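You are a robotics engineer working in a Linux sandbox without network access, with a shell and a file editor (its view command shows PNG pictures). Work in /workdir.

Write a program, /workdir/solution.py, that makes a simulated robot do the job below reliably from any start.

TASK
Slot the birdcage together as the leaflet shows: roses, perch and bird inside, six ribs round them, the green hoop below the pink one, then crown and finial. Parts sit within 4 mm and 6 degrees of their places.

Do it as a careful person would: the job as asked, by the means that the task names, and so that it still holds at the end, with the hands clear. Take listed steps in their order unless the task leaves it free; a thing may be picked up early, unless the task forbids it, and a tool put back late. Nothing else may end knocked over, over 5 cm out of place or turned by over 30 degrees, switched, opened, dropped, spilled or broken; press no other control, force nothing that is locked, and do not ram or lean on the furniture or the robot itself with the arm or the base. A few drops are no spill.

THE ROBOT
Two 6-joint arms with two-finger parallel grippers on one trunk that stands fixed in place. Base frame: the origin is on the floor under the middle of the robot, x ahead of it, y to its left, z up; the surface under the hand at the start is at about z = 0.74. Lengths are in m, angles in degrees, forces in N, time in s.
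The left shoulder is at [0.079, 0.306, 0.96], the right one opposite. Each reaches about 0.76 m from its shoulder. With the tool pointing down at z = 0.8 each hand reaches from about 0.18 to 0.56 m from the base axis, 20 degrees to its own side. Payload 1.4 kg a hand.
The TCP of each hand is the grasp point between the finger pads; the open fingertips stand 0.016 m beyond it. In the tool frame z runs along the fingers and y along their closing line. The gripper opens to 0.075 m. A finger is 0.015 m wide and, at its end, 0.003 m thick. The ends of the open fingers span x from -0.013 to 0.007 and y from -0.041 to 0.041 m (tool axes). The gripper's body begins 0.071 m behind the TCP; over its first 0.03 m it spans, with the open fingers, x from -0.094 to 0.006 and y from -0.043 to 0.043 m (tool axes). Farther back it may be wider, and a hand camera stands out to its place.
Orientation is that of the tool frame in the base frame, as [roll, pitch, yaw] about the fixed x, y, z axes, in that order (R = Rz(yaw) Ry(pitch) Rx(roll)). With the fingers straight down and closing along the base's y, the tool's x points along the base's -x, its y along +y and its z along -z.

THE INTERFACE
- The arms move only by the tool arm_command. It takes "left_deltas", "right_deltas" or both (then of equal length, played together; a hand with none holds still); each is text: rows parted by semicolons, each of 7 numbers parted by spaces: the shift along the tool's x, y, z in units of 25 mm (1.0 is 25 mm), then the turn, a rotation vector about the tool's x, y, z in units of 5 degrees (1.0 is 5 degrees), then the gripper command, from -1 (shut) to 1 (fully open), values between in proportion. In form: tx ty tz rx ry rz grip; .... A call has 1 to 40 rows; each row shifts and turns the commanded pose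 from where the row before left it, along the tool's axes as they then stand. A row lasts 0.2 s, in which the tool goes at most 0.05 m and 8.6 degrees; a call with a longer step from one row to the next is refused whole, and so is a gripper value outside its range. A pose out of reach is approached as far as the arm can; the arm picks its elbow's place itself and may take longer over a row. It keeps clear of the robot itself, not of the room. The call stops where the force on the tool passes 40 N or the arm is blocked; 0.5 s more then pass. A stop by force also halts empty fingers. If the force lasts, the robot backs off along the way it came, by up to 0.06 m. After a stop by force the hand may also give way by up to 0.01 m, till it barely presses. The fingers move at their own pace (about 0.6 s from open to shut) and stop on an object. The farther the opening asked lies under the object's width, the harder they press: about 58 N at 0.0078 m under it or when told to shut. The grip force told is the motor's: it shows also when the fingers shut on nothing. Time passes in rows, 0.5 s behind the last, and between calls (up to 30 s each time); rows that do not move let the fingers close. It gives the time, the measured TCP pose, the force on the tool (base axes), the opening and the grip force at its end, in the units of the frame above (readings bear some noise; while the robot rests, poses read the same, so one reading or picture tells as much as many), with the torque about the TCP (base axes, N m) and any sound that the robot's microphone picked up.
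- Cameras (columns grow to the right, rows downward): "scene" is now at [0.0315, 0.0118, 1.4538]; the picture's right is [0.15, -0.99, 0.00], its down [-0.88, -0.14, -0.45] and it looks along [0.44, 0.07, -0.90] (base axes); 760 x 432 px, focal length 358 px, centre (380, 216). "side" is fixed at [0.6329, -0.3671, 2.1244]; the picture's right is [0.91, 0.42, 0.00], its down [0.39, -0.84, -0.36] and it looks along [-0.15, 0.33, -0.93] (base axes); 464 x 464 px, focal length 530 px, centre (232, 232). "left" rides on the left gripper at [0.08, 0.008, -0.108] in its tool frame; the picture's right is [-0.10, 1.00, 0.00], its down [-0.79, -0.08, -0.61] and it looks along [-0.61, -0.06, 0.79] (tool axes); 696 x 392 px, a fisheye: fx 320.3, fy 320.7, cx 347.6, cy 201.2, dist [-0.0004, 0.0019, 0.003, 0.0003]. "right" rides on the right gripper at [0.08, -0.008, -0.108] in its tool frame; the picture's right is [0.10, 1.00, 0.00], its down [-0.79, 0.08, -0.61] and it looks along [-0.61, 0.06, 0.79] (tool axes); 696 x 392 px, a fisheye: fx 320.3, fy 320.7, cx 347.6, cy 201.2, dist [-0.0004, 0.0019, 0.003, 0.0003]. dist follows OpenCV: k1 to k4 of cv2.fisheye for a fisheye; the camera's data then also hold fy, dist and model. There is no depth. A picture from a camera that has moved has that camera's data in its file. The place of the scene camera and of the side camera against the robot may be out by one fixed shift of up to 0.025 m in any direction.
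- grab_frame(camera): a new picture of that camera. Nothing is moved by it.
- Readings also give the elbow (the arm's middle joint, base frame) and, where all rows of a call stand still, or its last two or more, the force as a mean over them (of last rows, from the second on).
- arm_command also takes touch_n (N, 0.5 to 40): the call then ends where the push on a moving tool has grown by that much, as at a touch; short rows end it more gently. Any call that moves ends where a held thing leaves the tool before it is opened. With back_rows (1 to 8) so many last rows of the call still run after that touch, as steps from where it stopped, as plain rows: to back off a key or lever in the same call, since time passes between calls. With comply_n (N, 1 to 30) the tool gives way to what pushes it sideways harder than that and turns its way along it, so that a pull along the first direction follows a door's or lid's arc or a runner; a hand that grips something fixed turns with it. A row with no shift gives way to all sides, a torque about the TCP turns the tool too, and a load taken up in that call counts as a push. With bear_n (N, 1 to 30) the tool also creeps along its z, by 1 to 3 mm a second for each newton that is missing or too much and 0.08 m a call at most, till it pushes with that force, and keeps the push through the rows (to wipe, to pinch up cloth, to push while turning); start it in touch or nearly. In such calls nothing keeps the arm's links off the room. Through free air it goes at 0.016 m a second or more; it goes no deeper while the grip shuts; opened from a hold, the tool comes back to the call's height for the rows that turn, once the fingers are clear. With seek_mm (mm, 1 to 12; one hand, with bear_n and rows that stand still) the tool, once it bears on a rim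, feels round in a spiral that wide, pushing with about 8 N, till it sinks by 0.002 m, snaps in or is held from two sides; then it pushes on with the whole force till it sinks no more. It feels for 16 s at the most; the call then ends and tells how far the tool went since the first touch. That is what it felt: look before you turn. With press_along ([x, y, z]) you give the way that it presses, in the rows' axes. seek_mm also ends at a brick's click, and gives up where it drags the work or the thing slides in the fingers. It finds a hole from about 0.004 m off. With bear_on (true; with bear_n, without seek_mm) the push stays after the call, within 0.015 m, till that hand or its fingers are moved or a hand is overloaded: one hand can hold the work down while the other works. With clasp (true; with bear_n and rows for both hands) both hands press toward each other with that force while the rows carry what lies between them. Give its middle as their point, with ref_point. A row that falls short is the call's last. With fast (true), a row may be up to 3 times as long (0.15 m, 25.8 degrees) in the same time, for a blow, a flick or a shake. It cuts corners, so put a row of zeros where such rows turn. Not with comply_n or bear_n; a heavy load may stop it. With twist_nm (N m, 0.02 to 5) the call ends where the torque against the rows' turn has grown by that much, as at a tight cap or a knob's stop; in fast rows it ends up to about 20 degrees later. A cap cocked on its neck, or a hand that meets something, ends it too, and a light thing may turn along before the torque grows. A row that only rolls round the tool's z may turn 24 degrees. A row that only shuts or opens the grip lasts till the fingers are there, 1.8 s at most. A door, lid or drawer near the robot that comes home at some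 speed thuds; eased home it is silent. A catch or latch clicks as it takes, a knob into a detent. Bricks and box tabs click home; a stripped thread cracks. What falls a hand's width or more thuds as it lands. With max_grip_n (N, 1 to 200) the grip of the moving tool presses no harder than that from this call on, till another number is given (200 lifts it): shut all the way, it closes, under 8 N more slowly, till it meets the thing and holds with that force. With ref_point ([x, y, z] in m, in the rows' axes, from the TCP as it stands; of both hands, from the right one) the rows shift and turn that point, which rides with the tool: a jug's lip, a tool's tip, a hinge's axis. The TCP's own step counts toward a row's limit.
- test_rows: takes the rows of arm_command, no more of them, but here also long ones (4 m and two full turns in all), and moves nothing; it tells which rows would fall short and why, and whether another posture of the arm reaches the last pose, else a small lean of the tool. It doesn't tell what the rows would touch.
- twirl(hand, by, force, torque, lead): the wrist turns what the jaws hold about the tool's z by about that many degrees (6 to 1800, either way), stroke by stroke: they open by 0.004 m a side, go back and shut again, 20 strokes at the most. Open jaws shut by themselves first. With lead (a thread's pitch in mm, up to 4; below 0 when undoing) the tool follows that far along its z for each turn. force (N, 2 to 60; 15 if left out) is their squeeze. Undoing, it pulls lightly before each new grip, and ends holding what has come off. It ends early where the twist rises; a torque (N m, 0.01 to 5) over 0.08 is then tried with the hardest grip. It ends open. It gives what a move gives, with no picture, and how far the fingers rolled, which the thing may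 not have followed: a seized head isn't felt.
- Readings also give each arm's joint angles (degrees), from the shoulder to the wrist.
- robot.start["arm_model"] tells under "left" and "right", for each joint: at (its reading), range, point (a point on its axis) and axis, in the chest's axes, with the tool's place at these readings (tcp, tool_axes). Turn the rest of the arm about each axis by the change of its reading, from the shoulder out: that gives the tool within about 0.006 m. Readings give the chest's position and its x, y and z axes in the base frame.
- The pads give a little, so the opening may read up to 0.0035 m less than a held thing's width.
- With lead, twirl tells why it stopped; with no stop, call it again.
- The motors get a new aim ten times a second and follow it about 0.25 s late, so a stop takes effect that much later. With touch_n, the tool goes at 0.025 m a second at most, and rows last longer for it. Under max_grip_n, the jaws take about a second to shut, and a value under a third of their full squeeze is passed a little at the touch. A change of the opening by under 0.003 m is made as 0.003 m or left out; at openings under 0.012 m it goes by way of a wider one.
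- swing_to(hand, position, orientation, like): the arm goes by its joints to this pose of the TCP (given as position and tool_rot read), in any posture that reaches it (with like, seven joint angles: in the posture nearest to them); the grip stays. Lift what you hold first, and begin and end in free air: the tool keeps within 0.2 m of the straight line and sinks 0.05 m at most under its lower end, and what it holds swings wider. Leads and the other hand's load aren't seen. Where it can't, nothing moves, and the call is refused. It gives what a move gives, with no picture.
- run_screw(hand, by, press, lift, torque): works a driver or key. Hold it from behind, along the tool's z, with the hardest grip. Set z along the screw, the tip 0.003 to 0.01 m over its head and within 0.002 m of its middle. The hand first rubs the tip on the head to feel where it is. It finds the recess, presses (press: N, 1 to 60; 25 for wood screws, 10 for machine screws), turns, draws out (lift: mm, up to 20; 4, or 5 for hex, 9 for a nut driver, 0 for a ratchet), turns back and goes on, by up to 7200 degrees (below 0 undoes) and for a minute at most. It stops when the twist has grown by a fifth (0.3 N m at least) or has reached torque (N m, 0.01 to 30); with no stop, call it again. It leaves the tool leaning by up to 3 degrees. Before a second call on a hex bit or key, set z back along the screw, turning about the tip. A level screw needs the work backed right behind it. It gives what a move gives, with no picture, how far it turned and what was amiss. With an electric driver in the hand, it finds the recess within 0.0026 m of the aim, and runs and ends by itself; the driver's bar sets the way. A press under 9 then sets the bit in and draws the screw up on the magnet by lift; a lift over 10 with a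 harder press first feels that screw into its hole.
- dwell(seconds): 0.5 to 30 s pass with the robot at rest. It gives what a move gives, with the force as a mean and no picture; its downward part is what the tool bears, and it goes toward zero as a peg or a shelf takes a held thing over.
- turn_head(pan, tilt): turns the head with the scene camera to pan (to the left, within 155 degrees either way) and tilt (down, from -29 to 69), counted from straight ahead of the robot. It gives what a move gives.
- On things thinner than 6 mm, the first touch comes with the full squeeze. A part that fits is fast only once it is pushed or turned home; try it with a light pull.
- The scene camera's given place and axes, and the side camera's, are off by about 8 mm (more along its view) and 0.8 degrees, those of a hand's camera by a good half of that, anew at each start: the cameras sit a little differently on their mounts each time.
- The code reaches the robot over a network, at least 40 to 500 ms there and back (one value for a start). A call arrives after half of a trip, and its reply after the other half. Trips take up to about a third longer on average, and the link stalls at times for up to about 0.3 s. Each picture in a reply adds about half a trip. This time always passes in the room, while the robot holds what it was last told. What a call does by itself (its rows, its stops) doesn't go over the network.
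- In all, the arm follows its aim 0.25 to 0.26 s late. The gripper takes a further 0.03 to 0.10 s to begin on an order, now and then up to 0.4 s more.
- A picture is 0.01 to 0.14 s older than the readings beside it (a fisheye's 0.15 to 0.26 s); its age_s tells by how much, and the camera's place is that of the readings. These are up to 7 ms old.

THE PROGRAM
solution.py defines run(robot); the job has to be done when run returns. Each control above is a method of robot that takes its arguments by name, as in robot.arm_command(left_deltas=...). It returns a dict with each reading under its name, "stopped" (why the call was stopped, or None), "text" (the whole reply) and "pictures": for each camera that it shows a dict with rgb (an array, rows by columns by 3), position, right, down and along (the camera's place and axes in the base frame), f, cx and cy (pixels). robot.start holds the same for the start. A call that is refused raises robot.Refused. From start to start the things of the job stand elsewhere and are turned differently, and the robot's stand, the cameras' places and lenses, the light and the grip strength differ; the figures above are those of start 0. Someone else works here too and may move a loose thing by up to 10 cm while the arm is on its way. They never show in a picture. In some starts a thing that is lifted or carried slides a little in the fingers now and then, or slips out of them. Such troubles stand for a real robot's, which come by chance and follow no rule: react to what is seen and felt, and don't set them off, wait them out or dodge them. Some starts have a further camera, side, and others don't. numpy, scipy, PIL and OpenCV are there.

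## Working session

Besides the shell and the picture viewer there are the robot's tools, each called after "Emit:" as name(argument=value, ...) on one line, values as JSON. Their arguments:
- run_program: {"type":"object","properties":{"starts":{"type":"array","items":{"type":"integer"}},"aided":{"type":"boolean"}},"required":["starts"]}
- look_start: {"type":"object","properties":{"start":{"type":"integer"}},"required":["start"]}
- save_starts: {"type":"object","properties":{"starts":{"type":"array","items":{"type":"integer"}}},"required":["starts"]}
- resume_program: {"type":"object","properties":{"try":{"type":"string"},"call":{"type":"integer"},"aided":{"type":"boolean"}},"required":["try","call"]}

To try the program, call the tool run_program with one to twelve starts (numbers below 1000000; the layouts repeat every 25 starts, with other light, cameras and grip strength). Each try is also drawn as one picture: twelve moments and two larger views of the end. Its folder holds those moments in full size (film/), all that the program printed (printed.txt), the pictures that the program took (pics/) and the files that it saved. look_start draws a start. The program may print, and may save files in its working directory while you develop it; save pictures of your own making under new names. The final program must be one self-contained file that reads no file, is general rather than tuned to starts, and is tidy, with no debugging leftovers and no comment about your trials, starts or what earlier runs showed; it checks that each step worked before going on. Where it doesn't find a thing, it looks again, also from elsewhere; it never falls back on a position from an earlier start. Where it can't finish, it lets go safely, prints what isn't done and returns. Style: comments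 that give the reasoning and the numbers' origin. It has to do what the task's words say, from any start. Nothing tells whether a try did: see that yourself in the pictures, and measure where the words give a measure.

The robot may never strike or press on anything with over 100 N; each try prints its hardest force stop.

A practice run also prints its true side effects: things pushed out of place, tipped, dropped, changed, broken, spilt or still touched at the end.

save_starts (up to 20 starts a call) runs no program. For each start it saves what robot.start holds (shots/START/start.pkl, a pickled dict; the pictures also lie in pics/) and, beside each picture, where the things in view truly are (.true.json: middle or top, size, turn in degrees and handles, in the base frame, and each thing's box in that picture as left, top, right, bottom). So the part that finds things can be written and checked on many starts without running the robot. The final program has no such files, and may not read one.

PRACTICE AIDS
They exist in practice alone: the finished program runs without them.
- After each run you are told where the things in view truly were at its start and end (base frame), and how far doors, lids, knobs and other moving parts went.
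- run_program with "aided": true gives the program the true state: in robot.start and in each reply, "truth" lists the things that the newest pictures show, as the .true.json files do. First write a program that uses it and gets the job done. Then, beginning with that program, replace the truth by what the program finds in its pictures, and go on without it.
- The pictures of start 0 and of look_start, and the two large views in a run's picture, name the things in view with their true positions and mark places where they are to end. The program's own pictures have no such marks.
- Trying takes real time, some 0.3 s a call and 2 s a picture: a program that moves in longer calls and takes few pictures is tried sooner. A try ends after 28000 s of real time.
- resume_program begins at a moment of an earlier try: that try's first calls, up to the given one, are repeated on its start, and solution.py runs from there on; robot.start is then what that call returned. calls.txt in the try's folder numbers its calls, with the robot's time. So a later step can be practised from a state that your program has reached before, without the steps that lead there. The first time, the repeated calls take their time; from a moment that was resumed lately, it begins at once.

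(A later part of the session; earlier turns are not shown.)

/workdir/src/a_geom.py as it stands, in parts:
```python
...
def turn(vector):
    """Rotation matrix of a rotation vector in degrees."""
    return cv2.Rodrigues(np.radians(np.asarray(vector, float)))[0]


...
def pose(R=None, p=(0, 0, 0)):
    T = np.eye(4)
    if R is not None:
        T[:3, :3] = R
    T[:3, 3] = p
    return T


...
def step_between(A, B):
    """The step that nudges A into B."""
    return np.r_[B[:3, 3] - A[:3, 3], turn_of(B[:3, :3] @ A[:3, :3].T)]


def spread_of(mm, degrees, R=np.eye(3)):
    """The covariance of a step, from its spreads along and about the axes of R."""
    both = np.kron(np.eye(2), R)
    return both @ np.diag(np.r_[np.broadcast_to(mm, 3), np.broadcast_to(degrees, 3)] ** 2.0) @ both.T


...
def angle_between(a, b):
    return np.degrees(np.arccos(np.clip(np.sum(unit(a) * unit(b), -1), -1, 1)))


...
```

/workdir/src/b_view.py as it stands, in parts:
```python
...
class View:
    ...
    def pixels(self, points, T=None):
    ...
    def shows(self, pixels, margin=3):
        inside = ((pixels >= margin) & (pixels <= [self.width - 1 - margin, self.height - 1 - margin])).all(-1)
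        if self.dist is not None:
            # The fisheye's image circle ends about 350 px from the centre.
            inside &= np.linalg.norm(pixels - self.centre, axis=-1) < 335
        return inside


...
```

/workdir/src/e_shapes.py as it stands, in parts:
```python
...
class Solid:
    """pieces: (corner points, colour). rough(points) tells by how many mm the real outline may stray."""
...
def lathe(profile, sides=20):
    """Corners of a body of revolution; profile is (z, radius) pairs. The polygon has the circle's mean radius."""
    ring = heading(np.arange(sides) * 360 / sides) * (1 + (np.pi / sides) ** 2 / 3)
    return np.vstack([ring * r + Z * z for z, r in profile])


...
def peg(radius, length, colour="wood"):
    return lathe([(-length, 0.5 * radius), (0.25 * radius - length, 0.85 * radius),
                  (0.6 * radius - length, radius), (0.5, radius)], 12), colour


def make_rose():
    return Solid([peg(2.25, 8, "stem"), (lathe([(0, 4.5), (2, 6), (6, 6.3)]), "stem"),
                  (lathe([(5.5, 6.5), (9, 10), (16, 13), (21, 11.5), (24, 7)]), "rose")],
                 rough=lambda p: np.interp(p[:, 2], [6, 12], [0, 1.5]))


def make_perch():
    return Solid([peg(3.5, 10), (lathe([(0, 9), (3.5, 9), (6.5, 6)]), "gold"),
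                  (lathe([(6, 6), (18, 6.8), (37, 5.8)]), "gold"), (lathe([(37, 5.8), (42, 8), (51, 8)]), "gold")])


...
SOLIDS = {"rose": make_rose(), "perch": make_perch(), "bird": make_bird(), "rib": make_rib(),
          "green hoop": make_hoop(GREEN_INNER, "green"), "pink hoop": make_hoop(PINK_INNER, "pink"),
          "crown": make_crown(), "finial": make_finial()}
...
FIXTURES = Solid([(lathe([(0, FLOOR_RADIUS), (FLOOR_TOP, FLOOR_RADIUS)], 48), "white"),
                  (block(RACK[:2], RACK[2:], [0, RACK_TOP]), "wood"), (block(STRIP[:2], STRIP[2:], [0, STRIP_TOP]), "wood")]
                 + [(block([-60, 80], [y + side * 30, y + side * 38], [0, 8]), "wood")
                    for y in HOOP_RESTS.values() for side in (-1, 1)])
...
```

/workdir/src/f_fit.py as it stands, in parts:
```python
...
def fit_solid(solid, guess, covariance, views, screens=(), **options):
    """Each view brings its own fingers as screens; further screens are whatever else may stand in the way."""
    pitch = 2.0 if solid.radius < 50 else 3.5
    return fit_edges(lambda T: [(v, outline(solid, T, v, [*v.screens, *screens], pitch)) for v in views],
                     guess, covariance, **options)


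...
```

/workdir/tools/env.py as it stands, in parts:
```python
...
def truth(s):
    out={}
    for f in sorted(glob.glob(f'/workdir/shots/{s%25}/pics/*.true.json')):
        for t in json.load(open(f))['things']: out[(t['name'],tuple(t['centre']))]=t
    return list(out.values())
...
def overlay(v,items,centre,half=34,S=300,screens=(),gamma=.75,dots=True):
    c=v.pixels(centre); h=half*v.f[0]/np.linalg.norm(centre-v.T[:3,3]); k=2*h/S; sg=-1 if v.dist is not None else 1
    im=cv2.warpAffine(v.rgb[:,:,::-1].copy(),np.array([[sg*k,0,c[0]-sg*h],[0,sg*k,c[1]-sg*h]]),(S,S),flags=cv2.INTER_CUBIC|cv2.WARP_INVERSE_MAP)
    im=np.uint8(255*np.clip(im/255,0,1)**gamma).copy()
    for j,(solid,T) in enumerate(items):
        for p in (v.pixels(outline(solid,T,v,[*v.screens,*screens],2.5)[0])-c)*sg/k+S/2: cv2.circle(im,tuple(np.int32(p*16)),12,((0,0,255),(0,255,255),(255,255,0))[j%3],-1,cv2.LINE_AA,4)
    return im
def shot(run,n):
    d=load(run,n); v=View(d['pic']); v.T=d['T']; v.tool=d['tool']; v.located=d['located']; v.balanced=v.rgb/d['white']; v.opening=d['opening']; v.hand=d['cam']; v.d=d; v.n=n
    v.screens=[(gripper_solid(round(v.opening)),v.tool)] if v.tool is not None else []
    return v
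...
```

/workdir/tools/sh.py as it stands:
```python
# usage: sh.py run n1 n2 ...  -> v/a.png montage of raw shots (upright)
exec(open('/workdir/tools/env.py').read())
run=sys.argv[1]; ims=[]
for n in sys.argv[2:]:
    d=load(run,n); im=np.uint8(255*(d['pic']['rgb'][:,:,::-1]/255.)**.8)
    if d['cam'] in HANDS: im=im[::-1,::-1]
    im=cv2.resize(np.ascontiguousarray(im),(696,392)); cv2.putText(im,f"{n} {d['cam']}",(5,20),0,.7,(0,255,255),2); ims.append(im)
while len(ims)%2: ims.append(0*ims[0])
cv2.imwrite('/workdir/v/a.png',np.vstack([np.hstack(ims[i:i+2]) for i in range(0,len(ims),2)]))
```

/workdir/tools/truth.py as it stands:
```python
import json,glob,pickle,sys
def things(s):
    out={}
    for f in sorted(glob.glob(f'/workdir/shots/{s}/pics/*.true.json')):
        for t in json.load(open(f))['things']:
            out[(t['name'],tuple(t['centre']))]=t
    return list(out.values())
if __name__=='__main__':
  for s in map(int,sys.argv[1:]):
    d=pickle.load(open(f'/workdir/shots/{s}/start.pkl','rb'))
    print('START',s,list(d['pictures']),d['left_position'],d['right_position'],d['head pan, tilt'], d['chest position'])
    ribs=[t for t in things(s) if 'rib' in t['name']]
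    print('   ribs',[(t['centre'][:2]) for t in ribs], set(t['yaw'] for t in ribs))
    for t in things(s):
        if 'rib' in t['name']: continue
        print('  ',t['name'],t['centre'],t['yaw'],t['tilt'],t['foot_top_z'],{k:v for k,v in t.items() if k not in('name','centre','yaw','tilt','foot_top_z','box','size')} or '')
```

```bash
cd /workdir && cat > tools/t22.py <<'EOF'
exec(open('/workdir/tools/env.py').read())
ims=[]
T=PLACES[1][1]
for run,ns in (('10s4',(13,14,21,22)),('10s29',(13,14,21,22)),('10s54',(13,14,21,22))):
    for n in ns:
        v=shot(run,n); ims.append(overlay(v,[(SOLIDS['rose'],T)],T[:3,3]+Z*12,24,340,gamma=.6))
cv2.imwrite('/workdir/v/a.png',np.vstack([np.hstack(ims[i:i+4]) for i in range(0,12,4)]))
EOF
python tools/t22.py
```

```text
(no output)
```

View /workdir/v/a.png

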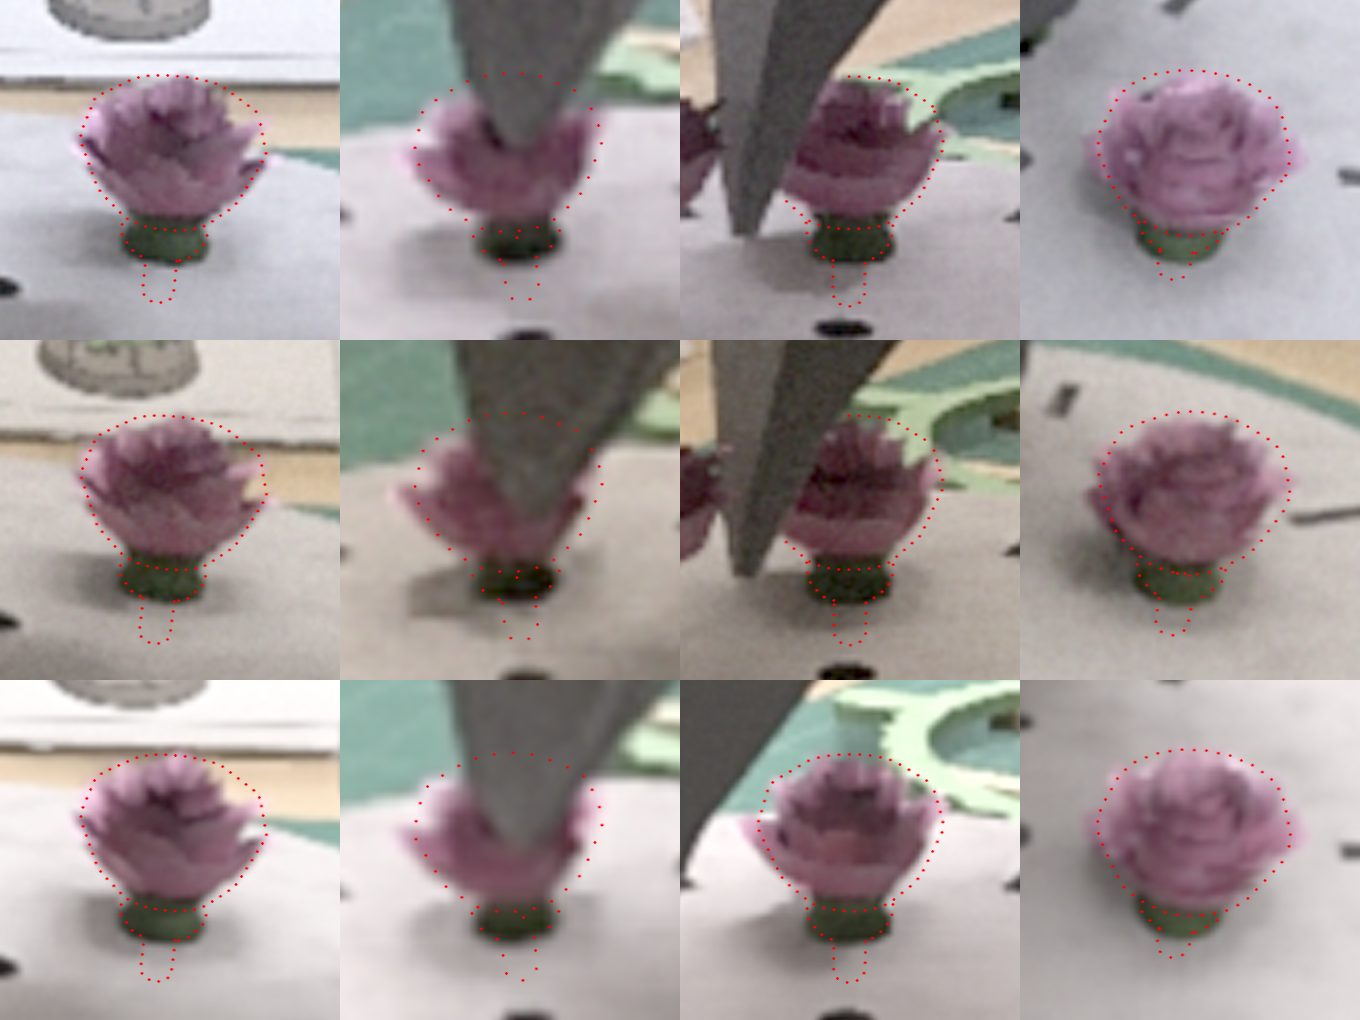

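```bash
cd /workdir && python - <<'EOF'
import re
s=open('src/e_shapes.py').read()
a=s.index('def make_rose'); b=s.index('def make_perch')
s=s[:a]+'''def make_rose():
    return Solid([peg(2.25, 8, "stem"), (lathe([(0, 6.1), (2, 6.1), (5, 4.8), (7, 4.8)]), "stem"),
                  (lathe([(7, 5.5), (9.5, 8.8), (13, 11.6), (16.5, 13.2), (20, 10.5), (24, 5.5)]), "rose")],
                 rough=lambda p: np.interp(p[:, 2], [6, 13], [0, 1.5]))


'''+s[b:]
open('src/e_shapes.py','w').write(s)
EOF
cat > tools/t23.py <<'EOF'
exec(open('/workdir/tools/env.py').read())
T=PLACES[1][1]
for run in ('10s4','10s29','10s54'):
    for ns in ((13,),(13,14),(21,22),(25,26)):
        V=[shot(run,n) for n in ns]
        for v in V: v.screens=[s for w in V for s in w.screens[:1]]
        f=fit_solid(SOLIDS['rose'],T,spread_of(2,3),V,[(FIXTURES,np.eye(4))]); print(run,ns,step_between(T,f.T),round(f.support,2),np.sqrt(np.diag(f.covariance)))
ims=[]
Tb=pose(turn(-70*Z),[-165,-60,12])
for run in ('10s4','10s29','10s54'):
    for n in range(1,39):
        v=shot(run,n); c=Tb[:3,3]+Z*15
        if v.shows(v.pixels(c),25) and np.linalg.norm(v.T[:3,3]-c)<260 and len(ims)<12 and (not ims or np.linalg.norm(v.T[:3,3]-last)>20): 
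            ims.append(overlay(v,[(SOLIDS['bird'],Tb)],c,36,340,gamma=.7)); last=v.T[:3,3]
for n in (14,15,16,17,18,19):
    pass
while len(ims)%4: ims.append(0*ims[0])
cv2.imwrite('/workdir/v/a.png',np.vstack([np.hstack(ims[i:i+4]) for i in range(0,len(ims),4)]))
EOF
python tools/t23.py; python tools/truth.py 4
```

```text
10s4 (13,) [ 0.07 -0.29 -0.11 -0.92  0.9   0.08] 0.86 [1.77 0.47 0.73 2.01 2.77 2.98]
10s4 (13, 14) [-0.01 -0.29 -0.16 -0.8   0.95  0.06] 0.87 [0.7  0.33 0.43 1.95 2.49 2.98]
10s4 (21, 22) [-0.29 -0.3  -0.14  0.12  0.88  0.04] 0.89 [0.29 0.43 0.35 2.11 2.01 2.97]
10s4 (25, 26) [-0.04 -0.37 -0.1  -0.27  0.53 -0.05] 0.88 [0.3  0.4  0.37 2.08 2.04 2.98]
10s29 (13,) [ 0.35 -0.04  0.   -0.13  0.68 -0.14] 0.8 [1.76 0.49 0.69 2.01 2.77 2.97]
10s29 (13, 14) [ 0.21 -0.02 -0.07 -0.25  0.93 -0.2 ] 0.82 [0.72 0.32 0.43 1.95 2.52 2.96]
10s29 (21, 22) [-0.02  0.41 -0.14  0.69  0.35 -0.07] 0.89 [0.28 0.32 0.31 1.95 2.06 2.96]
10s29 (25, 26) [-0.29  0.52 -0.23 -0.17  0.24  0.02] 0.88 [0.34 0.32 0.32 1.98 2.17 2.98]
10s54 (13,) [ 0.39 -0.06 -0.35 -0.33  1.04 -0.15] 0.81 [1.75 0.49 0.77 2.06 2.8  2.97]
10s54 (13, 14) [ 0.18 -0.06 -0.45 -0.49  1.5  -0.09] 0.85 [0.79 0.35 0.46 2.   2.56 2.96]
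10s54 (21, 22) [ 0.06  0.23 -0.24  0.43  1.24 -0.06] 0.85 [0.28 0.39 0.36 2.08 1.99 2.97]
10s54 (25, 26) [ 0.18 -0.37 -0.43 -0.94 -0.17  0.04] 0.9 [0.33 0.43 0.41 2.11 2.17 2.98]
START 4 ['scene', 'right', 'left', 'side'] [0.3258, 0.2239, 0.9743] [0.3158, -0.1077, 0.9745] [-8.4, 60.9] [-0.0, -0.0002, 0.96]
   ribs [[0.537, 0.345], [0.537, 0.299], [0.537, 0.253], [0.537, 0.207], [0.537, 0.161], [0.537, 0.115]] {180.0}
   small pink rose [0.311, 0.209, 0.756] -24.0 0 [0.74, 0.773] 
   small pink rose [0.427, 0.138, 0.762] 95.0 0 [0.746, 0.779] 
   small pink rose [0.306, -0.158, 0.756] 118.0 0 [0.74, 0.773] 
   gilt perch [0.355, 0.206, 0.755] -32.0 91 [0.745, 0.764] 
   blue wooden bird [0.37, -0.09, 0.771] -70.0 0 [0.75, 0.792] 
   green hoop [0.545, -0.217, 0.757] -90.0 0 [0.754, 0.76] 
   pink hoop [0.545, -0.396, 0.757] -90.0 0 [0.754, 0.76] 
   gilt crown [0.325, 0.032, 0.756] 51.0 0 [0.746, 0.767] 
   white finial [0.391, -0.338, 0.766] 177.0 0 [0.746, 0.786] 
   teal craft board [0.5, -0.03, 0.753] -90.0 0 [0.74, 0.766] 
```

View /workdir/v/a.png

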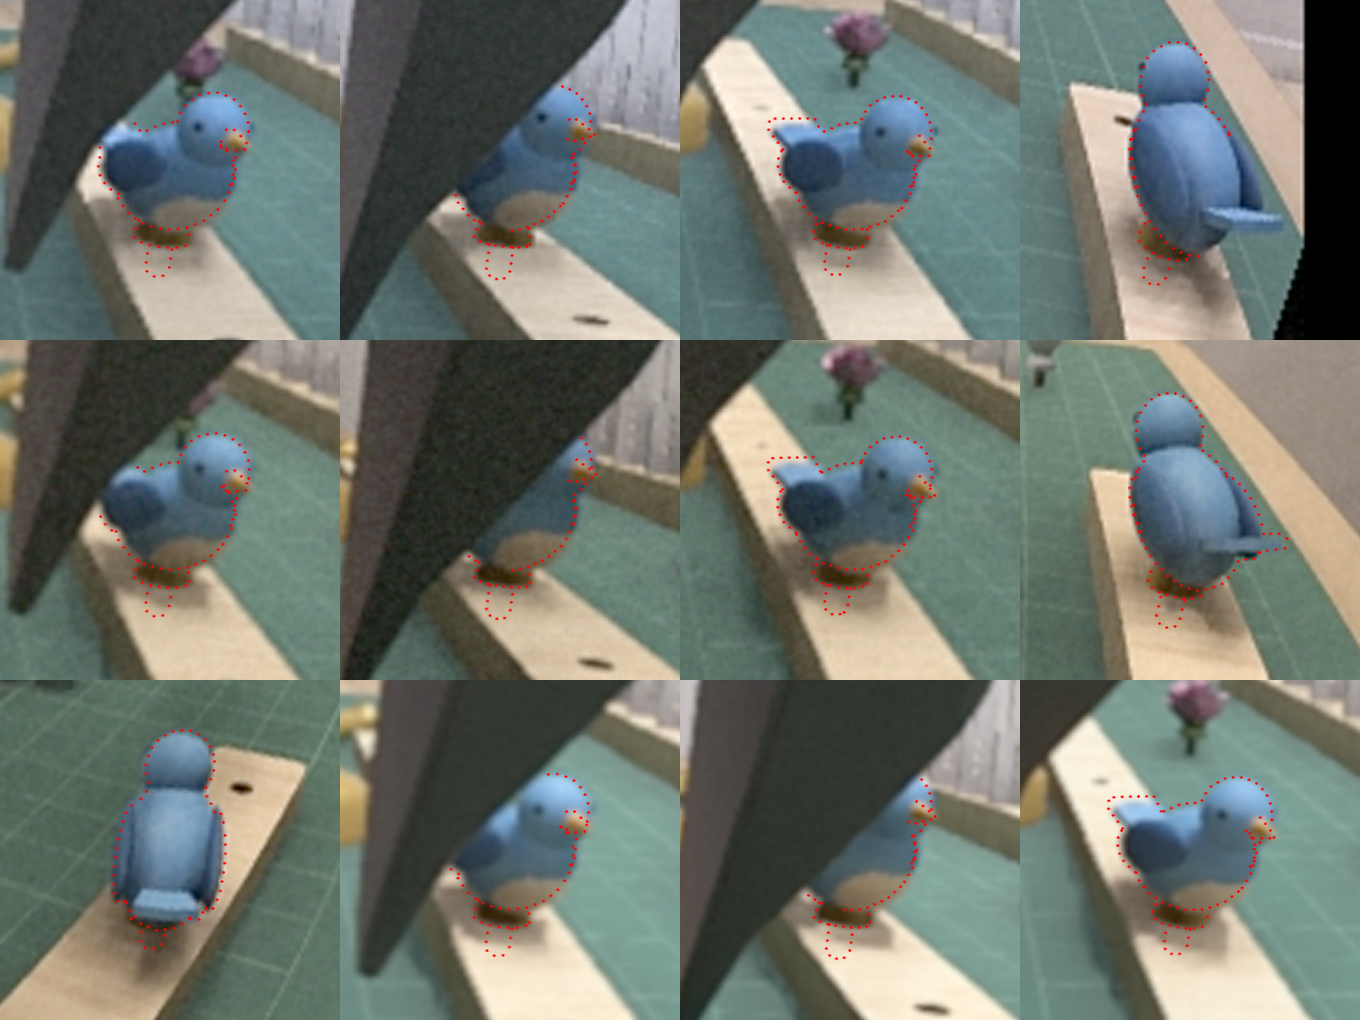

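```bash
cd /workdir && python tools/sh.py 6 10 11 12 13 14 15
```

```text
(no output)
```

View /workdir/v/a.png

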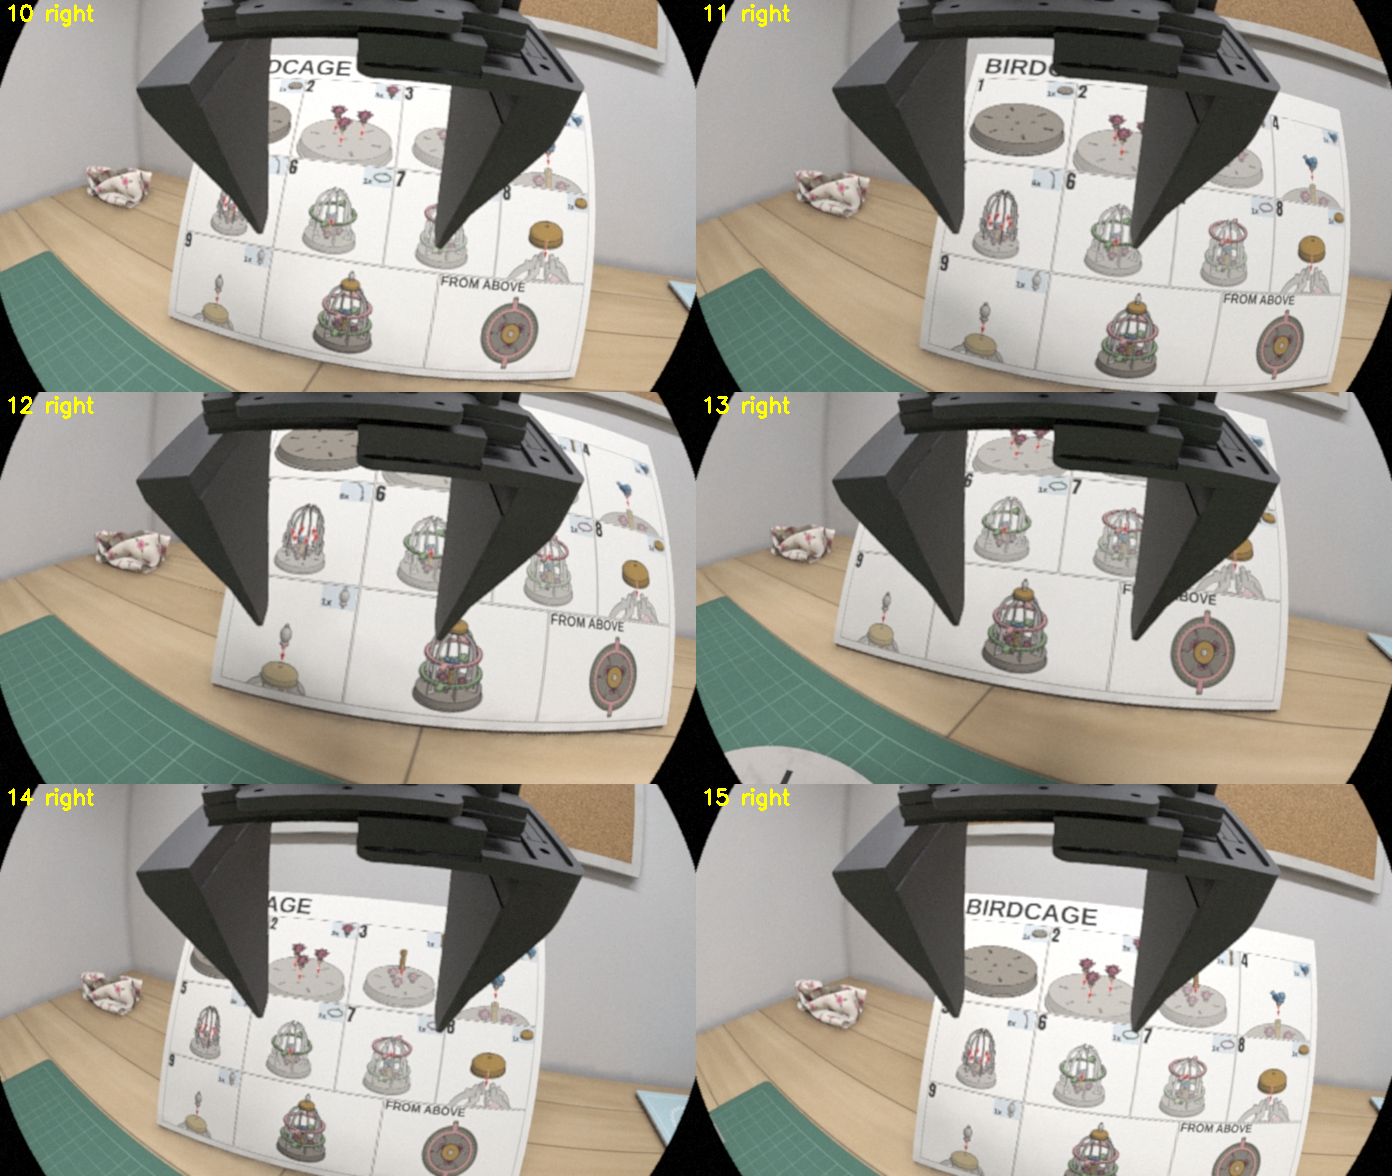

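```bash
cd /workdir
cat > tools/t24.py <<'EOF'
exec(open('/workdir/tools/env.py').read())
for k in ('bird','rose','perch','finial','crown'):
    L=[]
    for s in range(25):
        for t in truth(s):
            if k in t['name']: L.append((t['tilt'],round(t['centre'][2]*1000),s))
    print(k,sorted(set(L)) if k in('bird','crown') else sorted(set((a,b) for a,b,c in L)))
    S=SOLIDS[k]; vol=np.array([ConvexHull(c).volume for c in S.corners]); com=vol@S.middles/vol.sum(); h=ConvexHull(S.all_corners); out=[]
    for tri,eq in zip(h.simplices,h.equations):
        n=eq[:3]; d=-(eq[3]+n@com); p=com+d*n; A=h.points[tri]; w=np.linalg.lstsq(np.r_[A.T,[[1,1,1]]],np.r_[p,1],rcond=None)[0]
        if (w>-1e-6).all() and n[1]>=-1e-6: out.append((round(angle_between(n,-Z)),round(d,1),*n.round(2)))
    print('   com',com,sorted(set(out)) if k=='bird' else sorted(set(o[:2] for o in out)))
print(truth(9)[0])
EOF
python tools/t24.py | sed 's/np.float64//g'
```

```text
bird [(0, 758, 6), (0, 758, 9), (0, 758, 20), (0, 758, 22), (0, 771, 4), (0, 771, 20), (75, 749, 21), (76, 750, 11), (76, 750, 23), (76, 756, 22), (84, 752, 6), (88, 756, 14), (91, 751, 15), (103, 751, 24), (105, 751, 16), (105, 757, 0), (105, 757, 1), (105, 757, 2), (105, 757, 7), (105, 757, 10), (105, 757, 12), (105, 757, 13), (105, 757, 17), (105, 757, 18), (105, 757, 19), (116, 757, 3), (116, 757, 5), (116, 757, 9), (135, 758, 8)]
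   com [ 1.71 -0.   15.17] [(46, (18.5), (-0.72), (-0.0), (-0.7)), (68, (10.9), (0.17), (0.91), (-0.37)), (77, (10.9), (0.15), (0.96), (-0.22)), (78, (10.9), (0.07), (0.98), (-0.2)), (87, (10.9), (0.04), (1.0), (-0.06)), (87, (10.9), (0.12), (0.99), (-0.06)), (94, (10.9), (0.02), (1.0), (0.07)), (105, (11.1), (0.06), (0.96), (0.26)), (159, (13.8), (-0.35), (0.0), (0.94))]
rose [(0, 756), (0, 762), (0, 765), (60, 755), (61, 749), (61, 755)]
   com [ 0.    0.   13.81] [(0, (21.8)), (67, (11.0)), (141, (11.4)), (180, (10.2))]
perch [(81, 752), (83, 751), (91, 754), (91, 755)]
   com [ 0.    0.   24.11] [(0, (34.1)), (91, (8.5)), (180, (26.9))]
finial [(0, 760), (0, 766), (90, 748), (90, 754)]
   com [ 0.    0.   14.03] [(0, (22.0)), (84, (7.8)), (98, (8.0)), (180, (18.0))]
crown [(0, 756, 0), (0, 756, 1), (0, 756, 3), (0, 756, 4), (0, 756, 5), (0, 756, 7), (0, 756, 8), (0, 756, 9), (0, 756, 10), (0, 756, 11), (0, 756, 12), (0, 756, 13), (0, 756, 15), (0, 756, 16), (0, 756, 17), (0, 756, 19), (0, 756, 20), (0, 756, 21), (0, 756, 22), (0, 756, 23), (0, 756, 24), (10, 755, 2), (11, 756, 6), (12, 756, 14), (12, 756, 18)]
   com [ 0.   0.  10.5] [(0, (10.5)), (90, (27.5)), (180, (10.5))]
{'name': 'small pink rose', 'centre': [0.226, -0.058, 0.762], 'size': [0.028, 0.028, 0.033], 'yaw': 90.0, 'tilt': 0, 'foot_top_z': [0.746, 0.779], 'box': [259, 280, 271, 292]}
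```

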